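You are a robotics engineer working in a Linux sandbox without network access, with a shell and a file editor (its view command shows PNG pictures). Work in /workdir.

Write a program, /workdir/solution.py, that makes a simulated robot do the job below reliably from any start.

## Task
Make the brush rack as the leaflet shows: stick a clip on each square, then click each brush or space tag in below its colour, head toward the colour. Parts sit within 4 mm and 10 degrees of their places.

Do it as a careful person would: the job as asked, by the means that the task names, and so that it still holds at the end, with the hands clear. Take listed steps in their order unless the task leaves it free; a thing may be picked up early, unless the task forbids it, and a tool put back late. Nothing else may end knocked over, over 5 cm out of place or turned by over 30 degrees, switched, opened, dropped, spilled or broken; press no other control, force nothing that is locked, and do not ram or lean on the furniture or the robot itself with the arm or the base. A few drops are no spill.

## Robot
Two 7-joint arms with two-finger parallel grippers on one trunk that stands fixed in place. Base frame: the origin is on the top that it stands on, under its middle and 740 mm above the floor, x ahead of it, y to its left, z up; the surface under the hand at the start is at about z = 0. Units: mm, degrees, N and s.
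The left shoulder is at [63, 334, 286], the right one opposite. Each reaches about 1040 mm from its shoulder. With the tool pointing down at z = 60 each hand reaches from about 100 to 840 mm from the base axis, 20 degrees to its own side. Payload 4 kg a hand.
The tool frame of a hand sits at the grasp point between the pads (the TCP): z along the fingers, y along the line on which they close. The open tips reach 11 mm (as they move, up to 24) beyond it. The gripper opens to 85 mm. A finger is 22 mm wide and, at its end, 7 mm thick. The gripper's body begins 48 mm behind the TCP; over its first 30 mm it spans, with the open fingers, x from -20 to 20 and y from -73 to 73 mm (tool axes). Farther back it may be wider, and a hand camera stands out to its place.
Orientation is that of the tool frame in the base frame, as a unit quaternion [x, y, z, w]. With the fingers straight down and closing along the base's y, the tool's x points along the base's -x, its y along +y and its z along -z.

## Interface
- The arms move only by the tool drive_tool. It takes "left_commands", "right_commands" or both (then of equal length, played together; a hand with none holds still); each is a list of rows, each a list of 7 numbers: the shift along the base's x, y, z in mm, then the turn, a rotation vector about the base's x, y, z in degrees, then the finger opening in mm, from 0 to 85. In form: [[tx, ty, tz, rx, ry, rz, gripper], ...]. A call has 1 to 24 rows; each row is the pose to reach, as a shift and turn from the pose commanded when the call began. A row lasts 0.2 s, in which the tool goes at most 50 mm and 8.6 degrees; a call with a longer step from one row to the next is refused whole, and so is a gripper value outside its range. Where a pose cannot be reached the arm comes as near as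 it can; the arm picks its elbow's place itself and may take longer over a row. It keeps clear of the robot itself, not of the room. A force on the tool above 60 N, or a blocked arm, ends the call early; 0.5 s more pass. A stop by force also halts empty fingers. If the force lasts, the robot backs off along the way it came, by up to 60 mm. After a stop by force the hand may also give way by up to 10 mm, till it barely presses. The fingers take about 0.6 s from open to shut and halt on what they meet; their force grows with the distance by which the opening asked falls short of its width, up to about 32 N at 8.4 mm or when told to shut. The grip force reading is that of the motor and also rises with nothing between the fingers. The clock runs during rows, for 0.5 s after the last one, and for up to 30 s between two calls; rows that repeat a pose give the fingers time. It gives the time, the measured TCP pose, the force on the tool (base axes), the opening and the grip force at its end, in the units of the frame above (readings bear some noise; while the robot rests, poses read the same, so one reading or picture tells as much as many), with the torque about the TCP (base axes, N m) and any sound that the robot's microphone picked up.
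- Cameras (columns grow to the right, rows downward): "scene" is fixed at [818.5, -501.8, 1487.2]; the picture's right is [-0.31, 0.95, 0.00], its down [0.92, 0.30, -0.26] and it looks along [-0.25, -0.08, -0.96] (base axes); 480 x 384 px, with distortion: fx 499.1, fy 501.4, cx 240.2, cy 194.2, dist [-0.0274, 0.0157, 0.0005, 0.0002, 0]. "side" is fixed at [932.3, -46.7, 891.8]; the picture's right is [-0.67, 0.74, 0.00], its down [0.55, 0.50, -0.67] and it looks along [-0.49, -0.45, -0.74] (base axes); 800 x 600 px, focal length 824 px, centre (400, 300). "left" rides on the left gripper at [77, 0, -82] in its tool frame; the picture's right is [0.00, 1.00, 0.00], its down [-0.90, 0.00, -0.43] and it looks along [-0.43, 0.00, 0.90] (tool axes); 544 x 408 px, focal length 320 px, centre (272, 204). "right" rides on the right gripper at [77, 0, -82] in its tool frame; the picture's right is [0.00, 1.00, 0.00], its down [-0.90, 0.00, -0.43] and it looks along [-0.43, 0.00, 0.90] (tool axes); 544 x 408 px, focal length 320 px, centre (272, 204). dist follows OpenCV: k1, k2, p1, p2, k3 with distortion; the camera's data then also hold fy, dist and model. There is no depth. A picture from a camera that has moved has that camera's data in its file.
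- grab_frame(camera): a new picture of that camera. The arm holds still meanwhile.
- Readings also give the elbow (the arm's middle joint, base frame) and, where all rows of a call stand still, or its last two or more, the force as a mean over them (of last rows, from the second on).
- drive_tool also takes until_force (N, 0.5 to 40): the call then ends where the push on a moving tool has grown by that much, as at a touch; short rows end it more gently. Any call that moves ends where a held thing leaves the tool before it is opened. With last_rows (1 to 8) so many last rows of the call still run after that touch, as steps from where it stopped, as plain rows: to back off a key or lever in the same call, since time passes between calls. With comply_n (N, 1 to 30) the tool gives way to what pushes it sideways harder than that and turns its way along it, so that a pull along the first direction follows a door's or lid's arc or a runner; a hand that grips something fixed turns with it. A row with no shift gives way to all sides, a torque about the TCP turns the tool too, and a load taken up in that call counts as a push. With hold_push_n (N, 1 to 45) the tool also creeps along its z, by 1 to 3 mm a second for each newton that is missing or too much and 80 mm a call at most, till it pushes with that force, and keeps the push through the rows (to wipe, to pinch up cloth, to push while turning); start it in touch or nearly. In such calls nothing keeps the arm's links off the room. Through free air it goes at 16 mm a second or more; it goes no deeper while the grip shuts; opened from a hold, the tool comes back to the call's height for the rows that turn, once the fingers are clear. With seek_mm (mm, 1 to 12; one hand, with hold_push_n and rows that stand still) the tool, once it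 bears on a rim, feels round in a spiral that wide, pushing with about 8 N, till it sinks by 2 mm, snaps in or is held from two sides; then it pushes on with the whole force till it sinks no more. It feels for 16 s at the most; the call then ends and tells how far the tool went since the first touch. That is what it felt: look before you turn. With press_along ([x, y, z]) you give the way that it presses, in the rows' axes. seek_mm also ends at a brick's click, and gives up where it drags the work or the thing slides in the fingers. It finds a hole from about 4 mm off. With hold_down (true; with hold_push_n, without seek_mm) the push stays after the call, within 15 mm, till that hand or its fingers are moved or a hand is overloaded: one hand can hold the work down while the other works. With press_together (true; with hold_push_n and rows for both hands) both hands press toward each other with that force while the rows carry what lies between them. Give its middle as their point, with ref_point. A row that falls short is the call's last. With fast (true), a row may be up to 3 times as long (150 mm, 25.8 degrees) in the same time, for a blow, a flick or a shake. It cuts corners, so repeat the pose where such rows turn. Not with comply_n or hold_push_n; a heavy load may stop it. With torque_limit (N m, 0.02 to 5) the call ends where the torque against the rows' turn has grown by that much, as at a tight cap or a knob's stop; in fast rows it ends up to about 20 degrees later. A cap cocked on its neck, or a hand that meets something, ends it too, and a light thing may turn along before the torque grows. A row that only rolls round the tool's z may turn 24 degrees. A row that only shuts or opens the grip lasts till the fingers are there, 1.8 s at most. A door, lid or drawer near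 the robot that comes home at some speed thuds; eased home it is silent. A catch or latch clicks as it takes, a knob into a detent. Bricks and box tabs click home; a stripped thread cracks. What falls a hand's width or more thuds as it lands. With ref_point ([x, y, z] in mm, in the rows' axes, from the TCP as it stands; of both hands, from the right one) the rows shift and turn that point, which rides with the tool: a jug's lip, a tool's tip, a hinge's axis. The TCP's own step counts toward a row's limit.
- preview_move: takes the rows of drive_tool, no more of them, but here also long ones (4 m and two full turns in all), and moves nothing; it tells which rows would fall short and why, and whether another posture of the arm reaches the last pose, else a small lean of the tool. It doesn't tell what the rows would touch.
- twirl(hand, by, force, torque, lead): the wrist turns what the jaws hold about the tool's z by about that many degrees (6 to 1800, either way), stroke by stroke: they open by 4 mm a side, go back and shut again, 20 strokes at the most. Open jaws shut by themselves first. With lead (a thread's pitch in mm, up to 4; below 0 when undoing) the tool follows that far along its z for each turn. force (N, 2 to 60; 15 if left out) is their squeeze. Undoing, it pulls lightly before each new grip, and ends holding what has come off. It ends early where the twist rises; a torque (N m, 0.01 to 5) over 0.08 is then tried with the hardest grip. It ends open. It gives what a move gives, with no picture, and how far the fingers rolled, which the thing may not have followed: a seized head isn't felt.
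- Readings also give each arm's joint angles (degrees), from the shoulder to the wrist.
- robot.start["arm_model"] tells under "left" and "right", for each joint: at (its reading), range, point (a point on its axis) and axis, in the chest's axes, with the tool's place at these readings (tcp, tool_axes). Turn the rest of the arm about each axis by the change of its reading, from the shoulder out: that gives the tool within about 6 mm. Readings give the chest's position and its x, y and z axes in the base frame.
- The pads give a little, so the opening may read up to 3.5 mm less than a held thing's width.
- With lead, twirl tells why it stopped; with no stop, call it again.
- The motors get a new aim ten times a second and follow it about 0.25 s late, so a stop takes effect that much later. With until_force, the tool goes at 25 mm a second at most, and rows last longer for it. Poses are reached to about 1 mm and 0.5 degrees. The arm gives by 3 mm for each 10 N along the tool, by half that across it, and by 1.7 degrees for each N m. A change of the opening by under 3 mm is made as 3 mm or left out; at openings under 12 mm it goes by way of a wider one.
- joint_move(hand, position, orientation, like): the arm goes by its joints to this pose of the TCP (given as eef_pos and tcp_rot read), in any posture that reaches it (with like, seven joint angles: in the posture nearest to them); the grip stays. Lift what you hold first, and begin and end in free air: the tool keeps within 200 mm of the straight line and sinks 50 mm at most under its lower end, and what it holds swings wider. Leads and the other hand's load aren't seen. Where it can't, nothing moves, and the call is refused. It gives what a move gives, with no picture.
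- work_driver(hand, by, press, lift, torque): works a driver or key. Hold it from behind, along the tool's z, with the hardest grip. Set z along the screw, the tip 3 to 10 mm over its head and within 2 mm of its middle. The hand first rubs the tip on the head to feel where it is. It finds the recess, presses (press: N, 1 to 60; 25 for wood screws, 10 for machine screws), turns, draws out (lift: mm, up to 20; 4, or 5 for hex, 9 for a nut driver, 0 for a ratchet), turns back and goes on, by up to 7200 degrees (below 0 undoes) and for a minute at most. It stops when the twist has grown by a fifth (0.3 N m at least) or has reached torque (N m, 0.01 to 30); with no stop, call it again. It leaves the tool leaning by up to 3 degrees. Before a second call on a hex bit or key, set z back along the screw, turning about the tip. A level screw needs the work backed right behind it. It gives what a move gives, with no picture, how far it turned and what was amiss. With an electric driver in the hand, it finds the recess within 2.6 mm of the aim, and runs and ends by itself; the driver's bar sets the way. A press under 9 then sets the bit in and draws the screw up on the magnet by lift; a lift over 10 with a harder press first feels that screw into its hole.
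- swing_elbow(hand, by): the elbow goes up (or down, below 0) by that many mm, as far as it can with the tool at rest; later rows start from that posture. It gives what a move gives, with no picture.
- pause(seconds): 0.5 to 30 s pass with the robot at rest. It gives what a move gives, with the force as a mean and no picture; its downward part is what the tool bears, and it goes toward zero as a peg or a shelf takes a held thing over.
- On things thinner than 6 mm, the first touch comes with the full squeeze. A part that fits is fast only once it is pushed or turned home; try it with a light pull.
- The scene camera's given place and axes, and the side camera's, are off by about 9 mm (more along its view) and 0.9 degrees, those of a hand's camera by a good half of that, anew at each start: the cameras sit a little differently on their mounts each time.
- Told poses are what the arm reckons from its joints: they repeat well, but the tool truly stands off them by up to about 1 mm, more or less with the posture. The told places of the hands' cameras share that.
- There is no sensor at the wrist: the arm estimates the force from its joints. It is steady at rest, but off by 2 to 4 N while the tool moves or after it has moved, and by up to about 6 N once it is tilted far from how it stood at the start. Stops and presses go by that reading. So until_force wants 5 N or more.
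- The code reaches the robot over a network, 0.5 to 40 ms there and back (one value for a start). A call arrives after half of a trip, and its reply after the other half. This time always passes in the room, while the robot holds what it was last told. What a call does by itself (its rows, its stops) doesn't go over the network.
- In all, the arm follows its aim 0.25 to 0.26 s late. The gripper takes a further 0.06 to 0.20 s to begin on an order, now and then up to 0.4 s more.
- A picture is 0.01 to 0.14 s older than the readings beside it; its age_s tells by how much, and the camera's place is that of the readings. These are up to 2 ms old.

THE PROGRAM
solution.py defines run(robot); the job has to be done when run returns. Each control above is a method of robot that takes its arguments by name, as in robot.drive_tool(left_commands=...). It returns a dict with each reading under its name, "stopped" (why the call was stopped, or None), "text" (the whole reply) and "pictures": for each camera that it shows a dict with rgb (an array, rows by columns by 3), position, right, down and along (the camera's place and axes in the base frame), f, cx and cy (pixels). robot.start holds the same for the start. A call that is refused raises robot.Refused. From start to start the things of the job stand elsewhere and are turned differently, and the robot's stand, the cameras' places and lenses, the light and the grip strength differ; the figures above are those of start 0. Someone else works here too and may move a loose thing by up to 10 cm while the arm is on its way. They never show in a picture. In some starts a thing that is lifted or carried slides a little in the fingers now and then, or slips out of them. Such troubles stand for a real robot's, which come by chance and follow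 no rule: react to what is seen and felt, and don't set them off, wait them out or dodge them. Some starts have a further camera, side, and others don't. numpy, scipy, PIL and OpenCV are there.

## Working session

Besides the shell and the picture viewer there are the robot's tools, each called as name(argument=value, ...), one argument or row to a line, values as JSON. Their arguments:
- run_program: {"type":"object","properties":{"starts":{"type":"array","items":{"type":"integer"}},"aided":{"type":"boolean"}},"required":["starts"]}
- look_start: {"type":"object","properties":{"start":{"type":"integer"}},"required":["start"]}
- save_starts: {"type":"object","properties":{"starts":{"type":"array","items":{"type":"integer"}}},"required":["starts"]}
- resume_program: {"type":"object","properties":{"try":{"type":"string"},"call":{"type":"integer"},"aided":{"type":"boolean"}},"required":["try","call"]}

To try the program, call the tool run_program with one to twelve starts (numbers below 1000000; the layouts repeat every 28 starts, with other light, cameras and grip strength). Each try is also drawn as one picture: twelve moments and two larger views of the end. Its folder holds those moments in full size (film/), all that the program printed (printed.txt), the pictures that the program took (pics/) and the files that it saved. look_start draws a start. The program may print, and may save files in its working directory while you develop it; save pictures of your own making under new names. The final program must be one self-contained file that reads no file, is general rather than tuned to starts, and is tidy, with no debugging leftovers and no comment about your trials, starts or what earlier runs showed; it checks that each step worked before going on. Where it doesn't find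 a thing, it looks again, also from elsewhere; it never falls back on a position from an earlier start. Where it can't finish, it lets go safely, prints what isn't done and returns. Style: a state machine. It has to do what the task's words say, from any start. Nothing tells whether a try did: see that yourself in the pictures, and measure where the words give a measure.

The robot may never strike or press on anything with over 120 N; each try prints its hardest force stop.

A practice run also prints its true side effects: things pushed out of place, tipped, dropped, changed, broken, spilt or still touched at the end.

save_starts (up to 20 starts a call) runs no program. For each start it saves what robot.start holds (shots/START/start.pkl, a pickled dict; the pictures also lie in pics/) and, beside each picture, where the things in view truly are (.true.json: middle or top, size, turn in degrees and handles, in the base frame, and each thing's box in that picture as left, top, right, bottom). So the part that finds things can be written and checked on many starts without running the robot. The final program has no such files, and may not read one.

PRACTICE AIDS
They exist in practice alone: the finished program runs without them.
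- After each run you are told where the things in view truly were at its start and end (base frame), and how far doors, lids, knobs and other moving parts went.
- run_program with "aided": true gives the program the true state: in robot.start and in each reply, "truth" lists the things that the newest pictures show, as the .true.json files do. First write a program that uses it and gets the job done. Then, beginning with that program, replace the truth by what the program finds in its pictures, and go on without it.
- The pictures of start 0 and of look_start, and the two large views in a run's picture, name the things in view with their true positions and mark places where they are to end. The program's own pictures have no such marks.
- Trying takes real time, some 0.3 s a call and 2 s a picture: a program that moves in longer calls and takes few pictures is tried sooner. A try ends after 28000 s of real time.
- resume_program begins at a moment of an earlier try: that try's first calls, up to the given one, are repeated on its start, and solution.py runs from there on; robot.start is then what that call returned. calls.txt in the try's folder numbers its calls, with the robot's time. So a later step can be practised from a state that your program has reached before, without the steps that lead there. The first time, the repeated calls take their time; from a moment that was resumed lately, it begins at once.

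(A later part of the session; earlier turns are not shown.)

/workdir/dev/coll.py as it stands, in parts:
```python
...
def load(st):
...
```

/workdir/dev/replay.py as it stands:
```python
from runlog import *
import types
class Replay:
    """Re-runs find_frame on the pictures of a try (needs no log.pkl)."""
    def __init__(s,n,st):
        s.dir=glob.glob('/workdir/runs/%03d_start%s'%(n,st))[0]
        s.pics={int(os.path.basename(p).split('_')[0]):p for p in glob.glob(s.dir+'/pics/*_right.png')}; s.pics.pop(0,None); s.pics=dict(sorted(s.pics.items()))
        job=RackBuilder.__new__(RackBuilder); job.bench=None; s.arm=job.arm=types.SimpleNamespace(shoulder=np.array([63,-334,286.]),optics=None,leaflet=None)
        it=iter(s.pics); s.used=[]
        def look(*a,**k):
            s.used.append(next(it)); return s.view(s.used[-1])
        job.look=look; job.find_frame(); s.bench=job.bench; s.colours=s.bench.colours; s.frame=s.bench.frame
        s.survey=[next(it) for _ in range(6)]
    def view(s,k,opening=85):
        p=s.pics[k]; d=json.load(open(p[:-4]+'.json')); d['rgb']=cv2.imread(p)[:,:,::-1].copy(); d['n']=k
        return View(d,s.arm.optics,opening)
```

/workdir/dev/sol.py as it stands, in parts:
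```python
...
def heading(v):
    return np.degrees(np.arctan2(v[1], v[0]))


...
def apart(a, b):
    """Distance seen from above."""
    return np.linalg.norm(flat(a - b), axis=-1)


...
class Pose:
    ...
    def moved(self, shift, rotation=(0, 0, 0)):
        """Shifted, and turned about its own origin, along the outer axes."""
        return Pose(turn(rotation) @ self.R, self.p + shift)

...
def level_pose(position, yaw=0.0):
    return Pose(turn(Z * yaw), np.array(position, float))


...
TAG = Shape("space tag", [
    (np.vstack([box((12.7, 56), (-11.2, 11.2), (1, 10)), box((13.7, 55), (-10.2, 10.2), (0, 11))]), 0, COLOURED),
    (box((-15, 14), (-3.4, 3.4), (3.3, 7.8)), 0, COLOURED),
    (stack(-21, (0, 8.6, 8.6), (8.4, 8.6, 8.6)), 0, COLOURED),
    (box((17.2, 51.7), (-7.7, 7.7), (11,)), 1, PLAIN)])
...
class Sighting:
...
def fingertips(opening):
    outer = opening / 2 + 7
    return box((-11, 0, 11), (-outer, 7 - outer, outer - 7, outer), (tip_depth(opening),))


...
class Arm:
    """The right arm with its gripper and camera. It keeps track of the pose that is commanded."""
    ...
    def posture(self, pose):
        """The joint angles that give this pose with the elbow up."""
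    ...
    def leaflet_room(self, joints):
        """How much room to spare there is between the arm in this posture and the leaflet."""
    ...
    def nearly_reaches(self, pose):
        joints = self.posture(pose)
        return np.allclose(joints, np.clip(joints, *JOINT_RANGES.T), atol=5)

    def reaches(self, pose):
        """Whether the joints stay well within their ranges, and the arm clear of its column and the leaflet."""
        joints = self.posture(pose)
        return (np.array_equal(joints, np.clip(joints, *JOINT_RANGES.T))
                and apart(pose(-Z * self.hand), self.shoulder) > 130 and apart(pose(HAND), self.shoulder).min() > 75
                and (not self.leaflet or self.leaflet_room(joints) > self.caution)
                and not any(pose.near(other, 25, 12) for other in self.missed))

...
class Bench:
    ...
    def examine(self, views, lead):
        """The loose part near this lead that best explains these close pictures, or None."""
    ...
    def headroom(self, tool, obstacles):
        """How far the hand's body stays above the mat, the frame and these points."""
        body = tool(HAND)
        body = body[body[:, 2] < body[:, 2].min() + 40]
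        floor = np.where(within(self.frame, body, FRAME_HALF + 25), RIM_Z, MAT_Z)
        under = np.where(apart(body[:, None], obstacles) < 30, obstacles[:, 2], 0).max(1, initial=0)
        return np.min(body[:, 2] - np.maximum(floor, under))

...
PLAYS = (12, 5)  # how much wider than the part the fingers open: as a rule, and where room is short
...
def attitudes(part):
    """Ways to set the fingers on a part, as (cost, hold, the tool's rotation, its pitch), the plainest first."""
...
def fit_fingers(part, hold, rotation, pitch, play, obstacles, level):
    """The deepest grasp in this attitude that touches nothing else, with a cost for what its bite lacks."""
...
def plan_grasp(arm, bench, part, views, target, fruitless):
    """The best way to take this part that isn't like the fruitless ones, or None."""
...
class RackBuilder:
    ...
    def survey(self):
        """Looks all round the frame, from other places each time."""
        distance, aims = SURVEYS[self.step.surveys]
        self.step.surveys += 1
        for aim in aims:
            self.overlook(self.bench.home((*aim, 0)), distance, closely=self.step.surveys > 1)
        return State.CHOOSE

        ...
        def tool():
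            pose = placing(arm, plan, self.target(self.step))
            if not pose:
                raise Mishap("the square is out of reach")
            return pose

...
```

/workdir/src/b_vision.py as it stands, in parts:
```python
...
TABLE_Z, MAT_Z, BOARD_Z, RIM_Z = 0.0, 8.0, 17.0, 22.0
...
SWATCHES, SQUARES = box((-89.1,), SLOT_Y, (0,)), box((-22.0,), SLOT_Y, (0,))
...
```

```bash
cd /workdir && sed -n 1,220p src/c_parts.py
```

```text
# ---------------------------------------------------------------- the parts

# A part's origin is the point of its underside that belongs on the middle of its square, and its axes then lie
# along the frame's: x runs from head to tail, or along a clip's channel.

@dataclass(eq=False)
class Shape:
    """Convex pieces as (points, layer from below, shade); two pieces of one shade show no edge between them."""
    name: str
    pieces: list

    @cached_property
    def points(self):
        return np.vstack([piece[0] for piece in self.pieces])

    @cached_property
    def cloud(self):
        """Points all through the shape, about 3 mm apart."""
        chords = np.vstack([self.points] + [np.linspace(points[:, None], points[None], 9).reshape(-1, 3)
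                                            for points, _, _ in self.pieces])
        return chords[np.unique(np.round(chords / 3) @ (1, 1e3, 1e6), return_index=True)[1]]

    @cached_property
    def middle(self):
        return np.array([(self.points[:, 0].min() + self.points[:, 0].max()) / 2, 0, 6])


def ring(middle, first, second):
    around = np.linspace(0, 2 * np.pi, 20, endpoint=False)[:, None]
    return np.array(middle) + np.cos(around) * first + np.sin(around) * second


def stem(*sections):
    """Ovals (x, half width, half height) round the axis of a handle."""
    return np.vstack([ring((x, 0, AXIS_Z), Y * wide, Z * high) for x, wide, high in sections])


def stack(x, *sections):
    """Level ovals (z, half length, half width) over one another."""
    return np.vstack([ring((x, 0, z), X * long, Y * wide) for z, long, wide in sections])


def prong(*corners):
    return np.array([(x, y, z) for x in (-5, 5) for y, z in corners], float)


PLAIN, COLOURED = 0, 1
AXIS_Z = 5.5
CLIP = Shape("clip", [(box((-11, 11), (-11, 11), (1.2, 2.5)), 0, 1)] + [
    (piece * [1, side, 1], 1, 3 + side) for side in (-1, 1) for piece in (
        prong((4, 2.5), (6.6, 2.5), (4, 8.5), (6.6, 8.5)), prong((4, 8.5), (6.6, 8.5), (6.1, 13.7), (7, 13.5)))])
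BRUSH = Shape("brush", [
    (stem((92.6, 1.5, 1), (91, 3.8, 2.4), (87.7, 5.5, 3.4), (77.7, 8.4, 5.2), (67.7, 9.7, 6), (57.7, 10.1, 6.2),
          (47.7, 9.6, 5.9), (37.7, 8.2, 5.2), (27.7, 6, 4)), 0, COLOURED),
    (stem((27.7, 6, 4), (17.7, 4.2, 3.1)), 0, COLOURED),
    (stem((17.7, 4.2, 3.1), (5, 3.4, 2.6)), 0, COLOURED),
    (stem((5, 3.4, 2.6), (-24, 3.4, 2.6)), 0, COLOURED),
    (stack(-38.7, (0, 7, 4.5), (2.5, 14.5, 9.3), (5.3, 18, 12), (8.6, 17.4, 11.5)), 0, COLOURED),
    (np.vstack([box((39.3, 83), (-3.6, 3.6), (9.5,)), box((50, 68), (-3.6, 3.6), (10.5,))]), 1, PLAIN),
    (stack(-38.7, (8.6, 16.7, 11), (18.7, 18, 12.1)), 1, PLAIN),
    (stack(-38.7, (18.7, 18, 12.1), (20.8, 16.6, 11.2), (24, 7, 4.5)), 2, COLOURED)])
TAG = Shape("space tag", [
    (np.vstack([box((12.7, 56), (-11.2, 11.2), (1, 10)), box((13.7, 55), (-10.2, 10.2), (0, 11))]), 0, COLOURED),
    (box((-15, 14), (-3.4, 3.4), (3.3, 7.8)), 0, COLOURED),
    (stack(-21, (0, 8.6, 8.6), (8.4, 8.6, 8.6)), 0, COLOURED),
    (box((17.2, 51.7), (-7.7, 7.7), (11,)), 1, PLAIN)])


class Drawing:
    """A shape as one view would show it."""
    FINE, MARGIN = 2, 10

    def __init__(self, shape, pose, view):
        self.shape, self.view = shape, view
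        self.pixels = [view.project(pose(piece[0])) for piece in shape.pieces]
        everything, size = np.vstack(self.pixels), np.array(view.shape[::-1])
        self.low = np.clip(everything.min(0) - self.MARGIN, 0, size - 2).astype(int)
        self.high = np.clip(everything.max(0) + self.MARGIN, self.low + 1, size).astype(int)
        self.shades = np.array([PLAIN] + [piece[2] for piece in shape.pieces])
        self.labels = np.zeros((self.high - self.low)[::-1] * self.FINE, np.uint8)
        eye = pose.inverse()(view.camera.p)
        above = np.sign(eye[2] - AXIS_Z)
        order = [(above * layer, -np.linalg.norm(points.mean(0) - eye)) for points, layer, _ in shape.pieces]
        for i in sorted(range(len(order)), key=order.__getitem__):
            fill(self.labels, self._fine(self.pixels[i]), i + 1)

    def _fine(self, pixels):
        return (pixels - self.low + 0.5) * self.FINE - 0.5

    def _label(self, pixels):
        at = np.clip(np.round(self._fine(pixels)), 0, np.array(self.labels.shape[::-1]) - 1).astype(int)
        return self.labels[at[:, 1], at[:, 0]]

    def crop(self, image):
        return image[self.low[1]:self.high[1], self.low[0]:self.high[0]]

    @property
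    def shading(self):
        return self.shades[self.labels[::self.FINE, ::self.FINE]]

    def edges(self):
        """Points of the shape on its visible edges, with the picture's normals toward the lower shade."""
        rows = []
        for i, ((points, _, _), pixels) in enumerate(zip(self.shape.pieces, self.pixels)):
            hull = cv2.convexHull(pixels.astype(np.float32), returnPoints=False)[:, 0]
            corners = np.hstack([points, pixels])[hull]
            sides = np.roll(corners, -1, 0) - corners
            ends = np.concatenate([[0], np.cumsum(np.linalg.norm(sides[:, 3:], axis=1))])
            along = np.interp(np.arange(1, ends[-1], max(2.5, ends[-1] / 150)), ends, np.arange(len(ends)))
            side = np.minimum(along.astype(int), len(hull) - 1)
            rows.append(np.hstack([corners[side] + sides[side] * (along - side)[:, None],
                                   unit(sides[side][:, [4, 3]] * [1, -1]), np.full((len(side), 1), i + 1)]))
        points, pixels, normals, label = np.hsplit(np.vstack(rows), [3, 5, 7])
        if not len(points):
            return points, normals
        inner, outer = self._label(pixels - normals * 0.8), self._label(pixels + normals * 1.3)
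        drop = np.sign(self.shades[inner] - self.shades[outer])
        seen = (inner == label[:, 0]) & (drop != 0) & (sample(self.view.clear, pixels) > 0.99)
        return points[seen], (normals * drop[:, None])[seen]


def edge_matches(shape, pose, views, response, reach):
    matches = []
    for view in views:
        points, normals = Drawing(shape, pose, view).edges()
        if len(points):
            matches.append(seek(view, pose, points, normals, response(view), reach))
    return matches


def refine(shape, pose, views, response, reaches, spread):
    for reach in reaches:
        pose = adjust(pose, edge_matches(shape, pose, views, response, reach), spread, max(0.7, reach / 4))
    return pose


def any_edge(view):
    """Response to a change of brightness or colour along the normal, less the change across it."""
    def response(pixels, normals):
        xx, xy, yy = np.moveaxis(sample(view.structure, pixels), -1, 0)
        u, v = normals[:, None, 0], normals[:, None, 1]
        along = np.maximum(xx * u * u + 2 * xy * u * v + yy * v * v, 0)
        return soften(np.sqrt(along) - np.sqrt(np.maximum(xx + yy - along, 0)), 0.04)
    return response


def colour_edge(colour):
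    return lambda view: falling(view.tint(colour), 0.2)


# ---------------------------------------------------------------- finding the parts

ANY_WAY = (10, 10, 5, 12, 12, 12)


@dataclass
class Sighting:
    shape: Shape
    pose: Pose
    score: float
    colour: int = None  # the slot whose colour it has; None for a clip

    @property
    def middle(self):
        return self.pose(self.shape.middle)

    @property
    def cloud(self):
        return self.pose(self.shape.cloud)


def resting(shape, rotation, middle, level):
    """The shape so turned, with its middle over this point and its lowest point on this level."""
    lowest = (shape.points @ rotation[2]).min()
    return Pose(rotation, flat(middle - rotation @ shape.middle) + Z * (level - min(lowest, 0)))


def settle(shape, pose, views, response):
    """Lays a pose that is all but flat on the table, mat or board quite flat on it."""
    level = min((TABLE_Z, MAT_Z, BOARD_Z), key=lambda z: abs(z - pose.p[2]))
    laid = resting(shape, turn(Z * heading(pose.R @ X)), pose(shape.middle), level)
    laid.p[2] = level
    if pose.tilt > 7 or abs(pose(shape.points * X)[:, 2] - level).max() > 3.7:
        return pose
    return refine(shape, laid, views, response, (2, 2), ON_THE_LEVEL)


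def overlap(shape, pose, views, colour):
    """How well the shape's coloured patches cover those in the pictures, from 0 to 1; pale glare counts little."""
    both, either = 0, 1
    for view in views:
        drawing = Drawing(shape, pose, view)
        covered = drawing.labels[::Drawing.FINE, ::Drawing.FINE] > 0
        near = cv2.dilate(covered.astype(np.uint8), np.ones((17, 17), np.uint8)) * drawing.crop(view.clear) > 0
        drawn, tint = drawing.shading[near] == COLOURED, drawing.crop(view.tint(colour))[near]
        seen, pale = tint > 0.55, (tint > 0.2) & (tint <= 0.55)
        both += np.sum(drawn & seen)
        either += np.sum(np.select([~covered[near], pale], [0.5 * seen, 0.2], drawn | seen))
    return both / either


def colour_score(shape, pose, views, colour):
    """How well a brush or tag in this pose explains the pictures by its patches and its edges: about 0.9 at best."""
    matches = edge_matches(shape, pose, views, colour_edge(colour), 2)
    on_edge = [m.weights * (abs(m.misses(pose)) < 1.2) for m in matches]
    return 0.75 * overlap(shape, pose, views, colour) + 0.4 * np.mean(np.concatenate(on_edge or [[0]]))


def colour_patches(view, colour, swatch):
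    """The patches of this colour other than its swatch: its deep ones too, which stand apart from shaded wood."""
    for depth in (0.62, 0.8):
        mask = ((view.tint(colour) > depth) & (view.clear > 0)).astype(np.uint8)
        fill(mask, view.project(swatch), 0)
        count, labels = cv2.connectedComponents(cv2.dilate(cv2.medianBlur(mask, 3), np.ones((11, 11), np.uint8)))
        for label in np.flatnonzero(np.bincount(labels[mask > 0], minlength=count)[1:] > 120) + 1:
            yield (labels == label) & (mask > 0)
```

```bash
cd /workdir/dev && cat > t46.py <<'E'
from replay import *
R=Replay(54,329)
ks=[R.survey[0],909,912,915,919,926,928,932,934]
ims=[]
for k in ks:
    im=cv2.imread(R.pics[k]); cv2.putText(im,str(k),(5,25),0,0.8,(0,255,255),2); ims.append(im)
cv2.imwrite('m.png',np.vstack([np.hstack(ims[i:i+3]) for i in (0,3,6)]))
E
python t46.py; sed -n '905,935p' ../runs/054_start329/calls.txt | cut -c1-160; cat ../src/d_arm.py
```

```text
905 1511.6 s joint_move
906 1514.1 s joint_move
907 1514.1 s grab_frame
908 1516.3 s joint_move
909 1518.5 s joint_move
910 1518.5 s grab_frame
911 1523.1 s joint_move
912 1523.1 s grab_frame
913 1525.4 s joint_move
914 1525.4 s grab_frame
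915 1527.6 s joint_move
916 1529.1 s joint_move
917 1530.5 s joint_move
918 1530.5 s grab_frame
919 1535.0 s joint_move
920 1535.0 s grab_frame
921 1537.3 s joint_move
922 1537.3 s grab_frame
923 1539.5 s joint_move
924 1541.0 s joint_move
925 1542.5 s joint_move
926 1542.5 s grab_frame
927 1547.1 s joint_move
928 1547.1 s grab_frame
929 1549.5 s joint_move
930 1549.5 s grab_frame
931 1551.7 s joint_move
932 1553.1 s joint_move
933 1554.6 s joint_move
934 1554.6 s grab_frame
935 1559.0 s joint_move


# ---------------------------------------------------------------- the arm

DOWN = turn(X * 180)  # fingers straight down, the camera on the side toward +x
CAMERA_DOWN = -25.5  # the lean at which the camera looks straight down
SAFE_Z = 60.0  # the hand and its load travel above this
WIDE_OPEN = 85.0
ROW_SHIFT, ROW_TURN, ROWS_A_CALL = 42.0, 8.0, 24
TOUCH_FORCE = 7.0
PRESS_STEP = 2.0
JOINT_RANGES = np.array([(-130, 80), (-60, 100), (0, 0), (17, 143), (-80, 80), (12, 110), (-160, 160)])
# The hand's links, body, wrist and camera, in the tool frame.
HAND = np.vstack([box((-19, 19), (-50, -25, 25, 50), (-33,)), box((-14, 14), (-67, 67), (-85,)),
                  ring((0, 0, -80), X * 39, Y * 39)[::2], box((60, 100), (-38, 0, 38), (-78, -130))])


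class Mishap(Exception):
    """A step didn't go as it should."""


def fingertips(opening):
    outer = opening / 2 + 7
    return box((-11, 0, 11), (-outer, 7 - outer, outer - 7, outer), (tip_depth(opening),))


def line(start, goal, pace):
    """Poses on the straight way to the goal, at most this far apart."""
    shift, rotation = goal.p - start.p, turn_vector(goal.R @ start.R.T)
    count = 1 + int(max(np.linalg.norm(shift) / pace, np.linalg.norm(rotation) / ROW_TURN))
    return [start.moved(shift * i / count, rotation * i / count) for i in range(1, count + 1)]


class Arm:
    """The right arm with its gripper and camera. It keeps track of the pose that is commanded."""

    def __init__(self, robot):
        self.robot, self.reply, self.optics = robot, robot.start, Optics()
        model = robot.start["arm_model"]["right"]
        chest = Pose(np.array(robot.start["chest axes"], float).T, np.array(robot.start["chest position"], float))
        joints = chest([*model["point"], model["tcp"]])
        self.shoulder = flat(joints[0]) + Z * joints[1][2]
        self.upper_arm, self.forearm, self.hand = np.linalg.norm(np.diff(joints[1::2], axis=0), axis=1)
        self.pose, self.opening = self.measured, WIDE_OPEN
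        self.load = None  # the points of a held part, in the tool frame
        self.heard = None  # the last sound of a clip: "snap" as it takes a part, "pop" as it lets one go
        self.leaflet = None
        self.caution = 0.0  # more room that is kept from the leaflet once the arm has touched something
        self.missed = []  # poses that the arm was sent to in vain

    @property
    def measured(self):
        rotation = Rotation.from_quat(self.reply["right_tcp_rot"]).as_matrix()
        return Pose(rotation, np.array(self.reply["right_eef_pos"], float))

    @property
    def width(self):
        return self.reply["right_gripper_width"]

    @property
    def holding(self):
        return self.load is not None and self.width > 3

    # ---- planning

    def attitude(self, point, side, lean, spin):
        """The tool's rotation over this point, by its lean to the side and inward and its spin."""
        return turn(Z * heading(point - self.shoulder)) @ turn((side, lean, 0)) @ turn(Z * spin) @ DOWN

    def posture(self, pose):
        """The joint angles that give this pose with the elbow up."""
        wrist = pose(-Z * self.hand) - self.shoulder
        upper, fore, far = self.upper_arm, self.forearm, np.linalg.norm(wrist)
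        bent = np.arccos(np.clip((far ** 2 - upper ** 2 - fore ** 2) / (2 * upper * fore), -1, 1))
        lowered = angle(wrist, Z) - heading((upper + fore * np.cos(bent), fore * np.sin(bent)))
        hand = (turn(Z * heading(wrist)) @ turn(Y * (lowered + np.degrees(bent)))).T @ pose.R
        return np.array([heading(wrist), lowered, 0, np.degrees(bent),
                         -heading(hand @ Z), angle(hand @ Z, Z), heading(Z @ hand)])

    def limbs(self, joints):
        """The poses of upper arm, forearm and tool in this posture; the z of each runs along it."""
        upper = Pose(turn(Z * joints[0]) @ turn(Y * joints[1]), self.shoulder)
        fore = upper @ Pose(turn(Y * joints[3]), Z * self.upper_arm)
        hand = fore @ Pose(turn(-Z * joints[4]) @ turn(Y * joints[5]), Z * self.forearm)
        return upper, fore, hand @ level_pose(Z * self.hand, 180 - joints[6])

    def leaflet_room(self, joints):
        """How much room to spare there is between the arm in this posture and the leaflet."""
        upper, fore, tool = self.limbs(joints)
        along = np.linspace(50, self.upper_arm, 24)
        cores = [(upper(along[:, None] * Z - Y * 20), np.interp(along, (90, 150), (51, 62))),
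                 (fore(np.linspace(0, Z * self.forearm, 12)), 70),
                 (tool(np.linspace(-Z * self.hand, -Z * 130, 8)), 65), (tool(HAND), 18)]
        return min(np.min(leaflet_distance(self.leaflet, points) - radius) for points, radius in cores)

    def nearly_reaches(self, pose):
        joints = self.posture(pose)
        return np.allclose(joints, np.clip(joints, *JOINT_RANGES.T), atol=5)

    def reaches(self, pose):
        """Whether the joints stay well within their ranges, and the arm clear of its column and the leaflet."""
        joints = self.posture(pose)
        return (np.array_equal(joints, np.clip(joints, *JOINT_RANGES.T))
                and apart(pose(-Z * self.hand), self.shoulder) > 130 and apart(pose(HAND), self.shoulder).min() > 75
                and (not self.leaflet or self.leaflet_room(joints) > self.caution)
                and not any(pose.near(other, 25, 12) for other in self.missed))

    def lift(self, pose, opening):
        """How far the hand and its load in this pose are below the height for travel."""
        points = [fingertips(opening)] if self.load is None else [fingertips(self.width), self.load]
        return max(SAFE_Z - pose(np.vstack([HAND, *points]))[:, 2].min(), 0)

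    def lifted(self, pose):
        return pose.moved(Z * self.lift(pose, self.opening))

    def way(self, start, goal, depth=4):
        """Poses up to the goal between which the joints can run evenly, with the hand neither sagging nor straying."""
        swept = [self.limbs(joints)[2] for joints in np.linspace(self.posture(start), self.posture(goal), 7)[1:-1]]
        stray = flat(swept[2].p - (start.p + goal.p) / 2)
        fine = (np.linalg.norm(stray) < 35 and start.near(goal, np.inf, 130)
                and all(self.lift(pose, self.opening) < 5 and self.reaches(pose) for pose in swept))
        for height, share in product(range(20, 200, 30), (1, 0.5, 0)) if depth and not fine else ():
            via = self.lifted(swept[2]).moved(Z * height - stray * share)
            if self.reaches(via):
                return self.way(start, via, depth - 1) + self.way(via, goal, depth - 1)
        return [goal]

    # ---- moving

    def arrived(self, reply, goal):
        """Takes in the reply to a move; tells whether the move got to its goal."""
        self.reply, text = reply, reply["text"]
        for sound in re.findall("snap|pop", " ".join(re.findall("heard.*", text))):
            self.heard = sound
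        if "leant on" in text:
            self.caution = 10.0
        cut_short = reply["stopped"] or "out of reach" in text
        self.pose = self.measured if cut_short else goal
        if self.load is not None and not self.holding:
            raise Mishap("the part slipped out of the fingers")
        return not cut_short

    def drive(self, path, **options):
        """Follows these poses, a row each; tells whether it got to the last."""
        for first in range(0, len(path), ROWS_A_CALL):
            poses = path[first:first + ROWS_A_CALL]
            rows = [[*(pose.p - self.pose.p), *turn_vector(pose.R @ self.pose.R.T), self.opening] for pose in poses]
            if not self.arrived(self.robot.drive_tool(right_commands=np.array(rows).tolist(), **options), poses[-1]):
                return False
        return True

    def rise(self, opening=0):
        """Straight up, gently at first, to the height for travel with the present opening or this one."""
        for _ in range(3):
            height = max(self.lift(self.pose, self.opening), self.lift(self.pose, opening))
            if height < 1.5:
                return
            clear = self.pose.moved(Z * np.clip(height - 15, 0, 14))
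            self.drive(line(self.pose, clear, 5) + line(clear, self.pose.moved(Z * height), 25))

    def travel(self, goal, opening):
        """Goes to this pose, or to above it if it lies lower than is safe."""
        self.rise(opening)
        if opening != self.opening:
            self.grip(opening)
        for pose in self.way(self.pose, self.lifted(goal)):
            try:
                reply = self.robot.joint_move(hand="right", position=pose.p.tolist(), like=self.posture(pose).tolist(),
                                              orientation=Rotation.from_matrix(pose.R).as_quat().tolist())
            except self.robot.Refused:
                reply = None
            if not reply or not self.arrived(reply, pose):
                self.missed.append(pose)
                raise Mishap("the arm didn't get where it was sent")

    def lower(self, goal):
        """Goes straight to this pose, slowly at last, unless it touches something; gives the way that is left."""
        slow = goal.moved(unit(self.pose.p - goal.p) * min(14, np.linalg.norm(self.pose.p - goal.p)))
        self.drive(line(self.pose, slow, 5) + line(slow, goal, 1.8), until_force=TOUCH_FORCE)
        return np.linalg.norm(self.pose.p - goal.p)

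    def grip(self, opening):
        if opening > 0:
            self.load = None
        self.opening = opening
        self.drive([self.pose] * 2)

    def ease_in(self, goal, width):
        """Lets the part sink by itself, follows it down to this pose and nudges it straight without squeezing it."""
        self.grip(width + 16)
        if self.lower(goal) < 2:
            self.grip(width + 1.5)

    def let_go(self):
        """Opens and rises; a finger that lies under the part is first drawn out flat, so as not to tip it."""
        self.grip(self.width + 10)
        if abs(self.pose.R[2, 1]) > 0.3:
            self.drive(line(self.pose, self.pose.moved(self.pose.R @ Z * (-30, -30, -10)), 3))
        self.rise()

    def press(self, force, enough=lambda: False):
        """Pushes down from just over a thing, a little at a time; tells whether the force was reached."""
        unloaded = self.reply["right_contact_force"][2]
        for _ in range(int((8 + 0.6 * force) / PRESS_STEP)):
            self.drive([self.pose.moved(-Z * PRESS_STEP)])
            if enough() or self.reply["right_contact_force"][2] - unloaded > force:
                return True
        return False

    def view(self):
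        return View(self.robot.grab_frame(camera="right")["pictures"]["right"], self.optics, self.width)
```

View /workdir/dev/m.png

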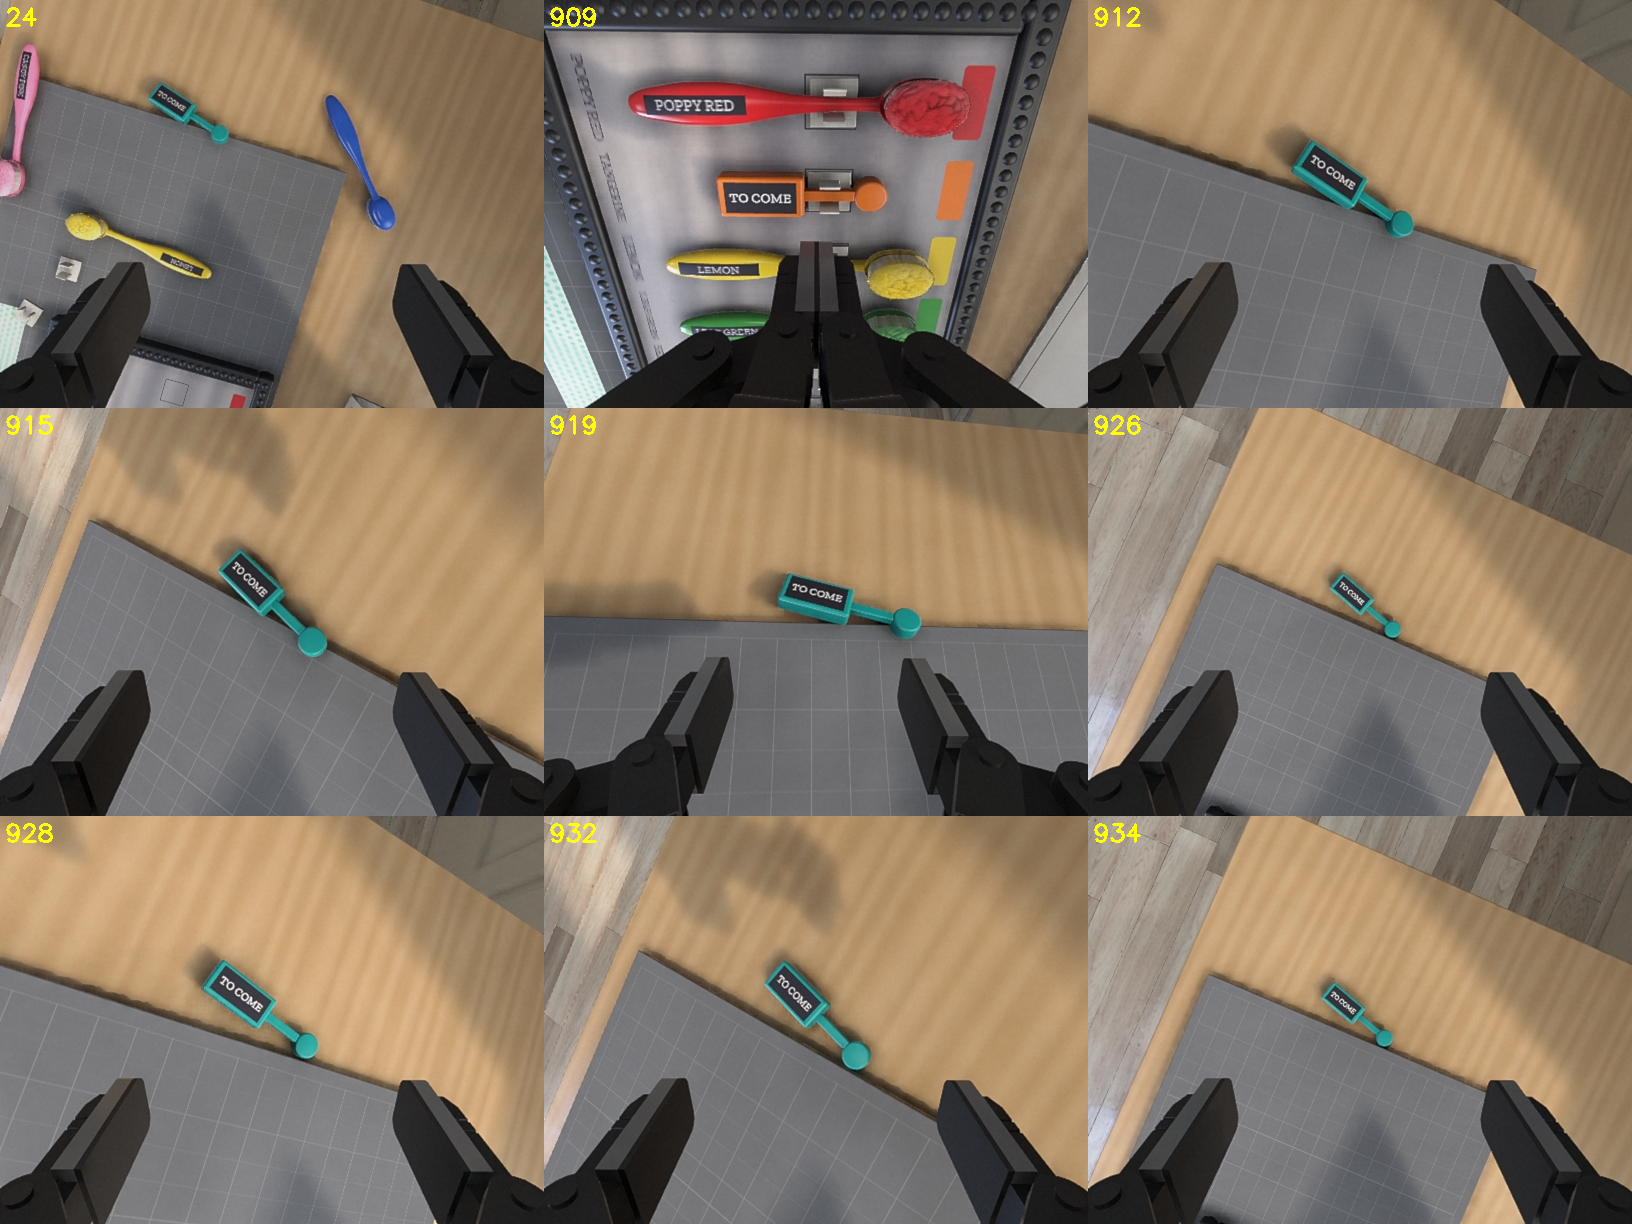

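save_starts(
  starts=[329],
)

```text
shots/329: start.pkl, pics/000_scene.true.json, pics/000_right.true.json, pics/000_left.true.json, pics/000_side.true.json
```

```bash
cd /workdir/dev && cat > t47.py <<'E'
from replay import *
np.set_printoptions(precision=1,suppress=True,linewidth=200)
R=Replay(54,329)
robot=types.SimpleNamespace(start=pickle.load(open('/workdir/shots/329/start.pkl','rb')))
arm=Arm(robot); arm.optics=R.arm.optics; arm.leaflet=R.arm.leaflet
print(arm.shoulder,arm.upper_arm,arm.forearm,arm.hand, robot.start['arm_model']['right']['range'])
b=R.bench
out={}
for ks in ((912,915),(928,932)):
    views=[R.view(k) for k in ks]
    lead=Sighting(TAG,level_pose((375,-1095,4)),1,4)
    part=b.examine(views,lead); print(part.pose.p,part.pose.tilt,part.pose.R@Z,part.score,apart(part.pose((34,0,5)),arm.shoulder))
    g=plan_grasp(arm,b,part,views,b.frame@level_pose(SQUARES[4]),[])
    if g: print(g.hold,g.tool.p,g.tool.R@Z,g.tool.R@Y,g.opening,g.tool(fingertips(g.opening))[:,2],arm.posture(g.tool))
    n=0
    level = partial(b.level, views=views, least=TABLE_Z)
    for cost,hold,rot,pitch in attitudes(part):
        if not arm.nearly_reaches(Pose(rot, part.pose(hold.point) - rot @ Z * 20)): continue
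        grasp,lack=fit_fingers(part,hold,rot,pitch,12,np.zeros((0,3)),level)
        n+=1
        if n<14: print(round(cost),round(lack),hold.point,rot@Z,pitch,[arm.reaches(p) for p in (grasp.tool,grasp.hover,grasp.tool.moved(Z*60))],arm.posture(grasp.tool))
    print(n)
E
sleep 20; python t47.py
```

```text
[  59.9 -330.1  285.6] 420.83528844430333 314.4580894173339 309.5000161550884 [[-175.0, 175.0], [-126.0, 126.0], [-175.0, 175.0], [2.0, 145.0], [-175.0, 175.0], [-117.0, 117.0], [-175.0, 175.0]]
[  361.6 -1083.9     6.5] 21.08206283217962 [-0.  -0.4  0.9] 0.9485642043139867 834.2230961381315
Hold(point=(34.3, 7.3, 5.5), axis=array([1., 0., 0.]), width=43.3, bite=0, least=-1.8, cost=20) [  398.2 -1078.7    31.4] [-0.1 -0.7 -0.7] [-1.  -0.   0.1] 61.029963601842105 [ 7.2  7.9 13.2 13.8 15.  15.6 20.9 21.5 22.7 23.4 28.7 29.3] [-56.   68.1   0.   59.8  64.1  29.6 -83.3]
33 137 (34, 0, 5.5) [ 0.7 -0.2 -0.7] -40 [np.False_, np.False_, np.False_] [ -80.4   82.8    0.    21.2  -43.3   63.6 -120.8]
33 137 (34, 0, 5.5) [ 0.7 -0.2 -0.7] 40 [np.False_, np.False_, np.False_] [-80.4  82.8   0.   21.2 -43.3  63.6  59.2]
33 61 (34, 0, 5.5) [ 0.6 -0.2 -0.8] -35 [np.False_, np.False_, np.False_] [ -77.9   82.1    0.    19.4  -35.    63.5 -125. ]
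33 61 (34, 0, 5.5) [ 0.6 -0.2 -0.8] 35 [np.False_, np.False_, np.False_] [-77.9  82.1   0.   19.4 -35.   63.5  55. ]
33 0 (34.3, 7.3, 5.5) [-0.2 -0.5 -0.9] -30 [False, np.False_, False] [-56.7  83.4   0.   12.5  27.   68.6 126.6]
33 0 (34.3, 7.3, 5.5) [-0.2 -0.5 -0.9] 30 [False, np.False_, False] [-56.7  83.4   0.   12.5  27.   68.6 -53.4]
33 24 (34, 0, 5.5) [ 0.8 -0.1 -0.6] 55 [False, np.False_, np.False_] [-84.7  89.8   0.   15.6 -58.5  69.2  82.7]
33 24 (34, 0, 5.5) [ 0.8 -0.1 -0.6] -55 [False, np.False_, np.False_] [-84.7  89.8   0.   15.6 -58.5  69.2 -97.3]
34 144 (34, 0, 5.5) [ 0.5 -0.2 -0.9] -30 [np.False_, np.False_, False] [ -75.3   81.     0.    18.2  -26.5   63.7 -129.2]
34 144 (34, 0, 5.5) [ 0.5 -0.2 -0.9] 30 [np.False_, np.False_, False] [-75.3  81.    0.   18.2 -26.5  63.7  50.8]
34 114 (34, 0, 5.5) [ 0.7 -0.1 -0.7] -45 [False, np.False_, np.False_] [ -81.6   85.6    0.    16.9  -46.4   67.1 -102.1]
34 114 (34, 0, 5.5) [ 0.7 -0.1 -0.7] 45 [False, np.False_, np.False_] [-81.6  85.6   0.   16.9 -46.4  67.1  77.9]
34 252 (34, 0, 5.5) [ 0.7 -0.2 -0.7] -45 [np.False_, np.False_, np.False_] [ -82.8   83.8    0.    23.2  -51.4   64.1 -117.1]
1508
[  375.6 -1096.2    -2.4] 6.514822611631403 [-0.  -0.1  1. ] 0.8379638137286881 850.9262873499925
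22 80 (34, 0, 5.5) [ 0.6 -0.2 -0.8] -40 [False, np.False_, False] [ -78.4   86.6    0.    11.9  -38.5   65.4 -106.9]
22 80 (34, 0, 5.5) [ 0.6 -0.2 -0.8] 40 [False, np.False_, False] [-78.4  86.6   0.   11.9 -38.5  65.4  73.1]
23 239 (34, 0, 5.5) [ 0.8 -0.2 -0.6] -55 [np.False_, np.False_, np.False_] [-83.6  87.7   0.   20.8 -59.6  63.7 -91.1]
23 239 (34, 0, 5.5) [ 0.8 -0.2 -0.6] 55 [np.False_, np.False_, np.False_] [-83.6  87.7   0.   20.8 -59.6  63.7  88.9]
24 93 (34, 0, 5.5) [ 0.7 -0.2 -0.7] -45 [np.False_, np.False_, np.False_] [-79.9  83.8   0.   22.1 -46.8  60.  -97.5]
24 93 (34, 0, 5.5) [ 0.7 -0.2 -0.7] 45 [np.False_, np.False_, np.False_] [-79.9  83.8   0.   22.1 -46.8  60.   82.5]
26 192 (34, 0, 5.5) [ 0.5 -0.2 -0.8] -35 [np.False_, np.False_, np.False_] [ -75.9   80.5    0.    23.   -32.7   57.6 -106. ]
26 192 (34, 0, 5.5) [ 0.5 -0.2 -0.8] 35 [np.False_, np.False_, np.False_] [-75.9  80.5   0.   23.  -32.7  57.6  74. ]
26 109 (34, 0, 5.5) [ 0.7 -0.2 -0.6] -50 [np.False_, np.False_, np.False_] [-81.4  83.1   0.   27.7 -55.   57.7 -88.9]
26 109 (34, 0, 5.5) [ 0.7 -0.2 -0.6] 50 [np.False_, np.False_, np.False_] [-81.4  83.1   0.   27.7 -55.   57.7  91.1]
27 285 (34, 0, 5.5) [ 0.4 -0.3 -0.9] -25 [np.False_, np.False_, False] [ -71.2   79.7    0.    20.   -17.2   58.8 -117.1]
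27 285 (34, 0, 5.5) [ 0.4 -0.3 -0.9] 25 [np.False_, np.False_, False] [-71.2  79.7   0.   20.  -17.2  58.8  62.9]
28 209 (34, 0, 5.5) [ 0.6 -0.2 -0.8] -40 [np.False_, np.False_, np.False_] [-77.6  78.7   0.   30.3 -41.4  53.2 -97. ]
1535
```

```bash
cd /workdir/dev && cat > t47.py <<'E'
from replay import *
np.set_printoptions(precision=1,suppress=True,linewidth=220)
R=Replay(54,329)
robot=types.SimpleNamespace(start=pickle.load(open('/workdir/shots/329/start.pkl','rb')))
arm=Arm(robot); arm.optics=R.arm.optics; arm.leaflet=R.arm.leaflet
print(arm.leaflet.p,heading(arm.leaflet.R@Y))
b=R.bench
for ks in ((928,932),(936,940),(944,948)):
    views=[R.view(k) for k in ks]
    lead=Sighting(TAG,level_pose((375,-1095,4)),1,4)
    part=b.examine(views,lead); print(part.pose.p,part.middle,part.pose.tilt,part.pose.R@Z,part.score,apart(part.pose((34,0,5)),arm.shoulder))
    level = partial(b.level, views=views, least=TABLE_Z)
    rows=[]
    for cost,hold,rot,pitch in attitudes(part):
        if not arm.nearly_reaches(Pose(rot, part.pose(hold.point) - rot @ Z * 20)): continue
        grasp,lack=min((fit_fingers(part,hold,rot,pitch,play,np.zeros((0,3)),level) for play in PLAYS),key=lambda f:f[1])
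        ok=[bool(arm.reaches(p)) for p in (grasp.tool,grasp.hover,grasp.tool.moved(Z*60))]
        rows.append((cost+lack,all(ok),(round(cost),round(lack),hold.point,rot@Z,pitch,ok,arm.posture(grasp.tool),round(arm.leaflet_room(arm.posture(grasp.tool))),round(b.headroom(grasp.tool,part.cloud)))))
    rows.sort(key=lambda r:r[0])
    for r in [r for r in rows if r[1]][:10:2]: print('ok',*r[2])
    for r in sorted([r for r in rows if r[2][1]<40],key=lambda r:-r[2][7])[:12:2]: print('room',*r[2])
E
python t47.py
```

```text
[ 151.7 -642.4    0. ] 81.65073424729965
[  375.6 -1096.2    -2.4] [  388.2 -1100.7     3.2] 6.514822611631403 [-0.  -0.1  1. ] 0.8379638137286881 850.9262873499925
ok 63 419 (34.3, 7.3, 5.5) [-0.1 -0.8 -0.6] 50 [True, True, True] [ -53.    70.8    0.    58.3   75.    34.7 -117.6] 0 19
ok 65 537 (-21, 0, 4.2) [ 0.4 -0.5 -0.8] -40 [True, True, True] [ -76.3   63.8    0.    65.6  -53.1   23.3 -105.8] 1 22
ok 70 557 (34.3, 7.3, 5.5) [ 0.  -0.7 -0.7] 40 [True, True, True] [-57.6  67.6   0.   58.3  53.2  26.3 -97.5] 0 25
ok 99 542 (34.3, 7.3, 5.5) [ 0.  -0.7 -0.7] 45 [True, True, True] [-57.5  67.    0.   63.2  70.   21.7 -75.7] 1 24
ok 71 594 (34.3, 7.3, 5.5) [-0.  -0.7 -0.7] 45 [True, True, True] [ -55.7   67.9    0.    61.6   70.6   27.4 -115.8] 1 21
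room 43 9 (34.3, 7.3, 5.5) [-0.2 -0.7 -0.6] -50 [False, True, True] [-51.5  76.2   0.   45.1  62.9  44.9  83.2] -3 -11
room 45 22 (34.3, 7.3, 5.5) [-0.2 -0.8 -0.6] -55 [False, True, True] [-50.2  76.8   0.   48.3  73.1  45.5  72.7] -3 -22
room 41 7 (34.3, 7.3, 5.5) [-0.2 -0.7 -0.7] -45 [False, True, False] [-52.9  76.2   0.   40.7  52.3  46.1  94.2] -4 1
room 39 5 (34.3, 7.3, 5.5) [-0.2 -0.6 -0.8] -40 [False, True, False] [-54.3  77.2   0.   34.5  41.9  49.5 105. ] -6 13
room 37 6 (34.3, 7.3, 5.5) [-0.2 -0.5 -0.8] 35 [False, True, False] [-55.8  79.5   0.   25.9  32.6  55.5 -65. ] -9 34
room 35 8 (34.3, 7.3, 5.5) [-0.1 -0.5 -0.9] 30 [False, False, False] [-57.3  85.2   0.    9.5  24.4  66.7 -55.4] -15 38
[  375.8 -1096.1    -1.3] [  388.3 -1100.6     4.4] 7.406014998933523 [-0.  -0.1  1. ] 0.7971271927709932 850.8953189937215
ok 98 331 (34.3, 7.3, 5.5) [ 0.1 -0.7 -0.7] -45 [True, True, True] [-59.5  66.9   0.   63.8  68.4  16.6 103.7] 0 1
ok 69 489 (34.3, 7.3, 5.5) [ 0.  -0.7 -0.7] 40 [True, True, True] [-57.6  67.7   0.   57.9  52.9  26.4 -97.1] 0 25
ok 66 494 (-21, 0, 4.2) [ 0.4 -0.5 -0.8] -40 [True, True, True] [ -76.2   63.9    0.    65.3  -52.9   23.4 -106. ] 1 22
ok 100 471 (34.3, 7.3, 5.5) [ 0.  -0.7 -0.7] -45 [True, True, True] [-57.5  67.2   0.   62.8  69.5  21.7 104.9] 1 1
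ok 71 521 (34.3, 7.3, 5.5) [-0.  -0.7 -0.7] 45 [True, True, True] [ -55.7   68.     0.    61.3   70.2   27.4 -115.3] 1 21
room 42 0 (34.3, 7.3, 5.5) [-0.2 -0.7 -0.6] -50 [False, True, True] [-51.5  76.3   0.   44.9  62.8  44.9  83.5] -3 -10
room 44 0 (34.3, 7.3, 5.5) [-0.2 -0.8 -0.6] -55 [False, True, True] [-50.3  76.9   0.   48.   72.9  45.5  73. ] -3 -22
room 40 1 (34.3, 7.3, 5.5) [-0.2 -0.7 -0.7] 45 [False, True, False] [-52.9  76.3   0.   40.5  52.1  46.2 -85.5] -4 27
room 38 3 (34.3, 7.3, 5.5) [-0.2 -0.6 -0.8] 40 [False, True, False] [-54.3  77.1   0.   34.5  41.9  49.6 -74.8] -6 31
room 36 5 (34.3, 7.3, 5.5) [-0.2 -0.5 -0.8] 35 [False, True, False] [-55.8  79.3   0.   25.9  32.6  55.6 -65. ] -9 35
room 34 7 (34.3, 7.3, 5.5) [-0.1 -0.5 -0.9] 30 [False, False, False] [-57.3  85.1   0.    9.5  24.4  66.7 -55.3] -15 39
[  375.6 -1096.8     0. ] [  388.2 -1100.6     6. ] 0.0 [0. 0. 1.] 0.8234539989082104 851.0286367425863
ok 65 427 (-21, 0, 4.2) [ 0.4 -0.5 -0.8] -40 [True, True, True] [ -76.2   63.9    0.    65.2  -52.7   23.3 -106.4] 0 22
ok 100 406 (34.3, 7.3, 5.5) [ 0.  -0.7 -0.7] -45 [True, True, True] [-57.5  67.4   0.   62.3  68.8  22.  105.5] 1 1
ok 68 448 (34.3, 7.3, 5.5) [-0.  -0.7 -0.7] 45 [True, True, True] [ -55.7   68.2    0.    60.7   69.5   27.7 -114.8] 1 21
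ok 63 505 (-21, 0, 4.2) [ 0.3 -0.5 -0.8] -35 [True, True, True] [ -73.2   63.3    0.    62.6  -29.2   23.  -128.2] 1 33
ok 54 548 (-21, 0, 4.2) [ 0.4 -0.4 -0.8] -35 [True, True, True] [ -75.6   64.2    0.    60.8  -38.8   28.  -102.7] 0 30
room 40 0 (34.3, 7.3, 5.5) [-0.2 -0.7 -0.6] -50 [False, True, True] [-51.5  76.3   0.   44.6  62.4  45.3  83.6] -3 -9
room 42 0 (34.3, 7.3, 5.5) [-0.2 -0.8 -0.6] -55 [False, True, True] [-50.2  77.    0.   47.7  72.5  45.8  73.3] -3 -21
room 38 2 (34.3, 7.3, 5.5) [-0.2 -0.7 -0.7] -45 [False, True, False] [-52.8  76.3   0.   40.2  51.9  46.6  94.5] -4 3
room 49 38 (34, 0, 5.5) [ 0.5 -0.5 -0.7] 45 [False, True, True] [-72.5  68.6   0.   59.6 -62.1  20.3  79.4] -5 28
room 36 4 (34.3, 7.3, 5.5) [-0.2 -0.6 -0.8] -40 [False, True, False] [-54.3  77.1   0.   34.2  41.8  50.  105.1] -6 15
room 47 25 (34, 0, 5.5) [ 0.4 -0.5 -0.8] 40 [False, True, False] [-71.7  69.4   0.   53.2 -39.3  25.3  56.1] -6 29
```

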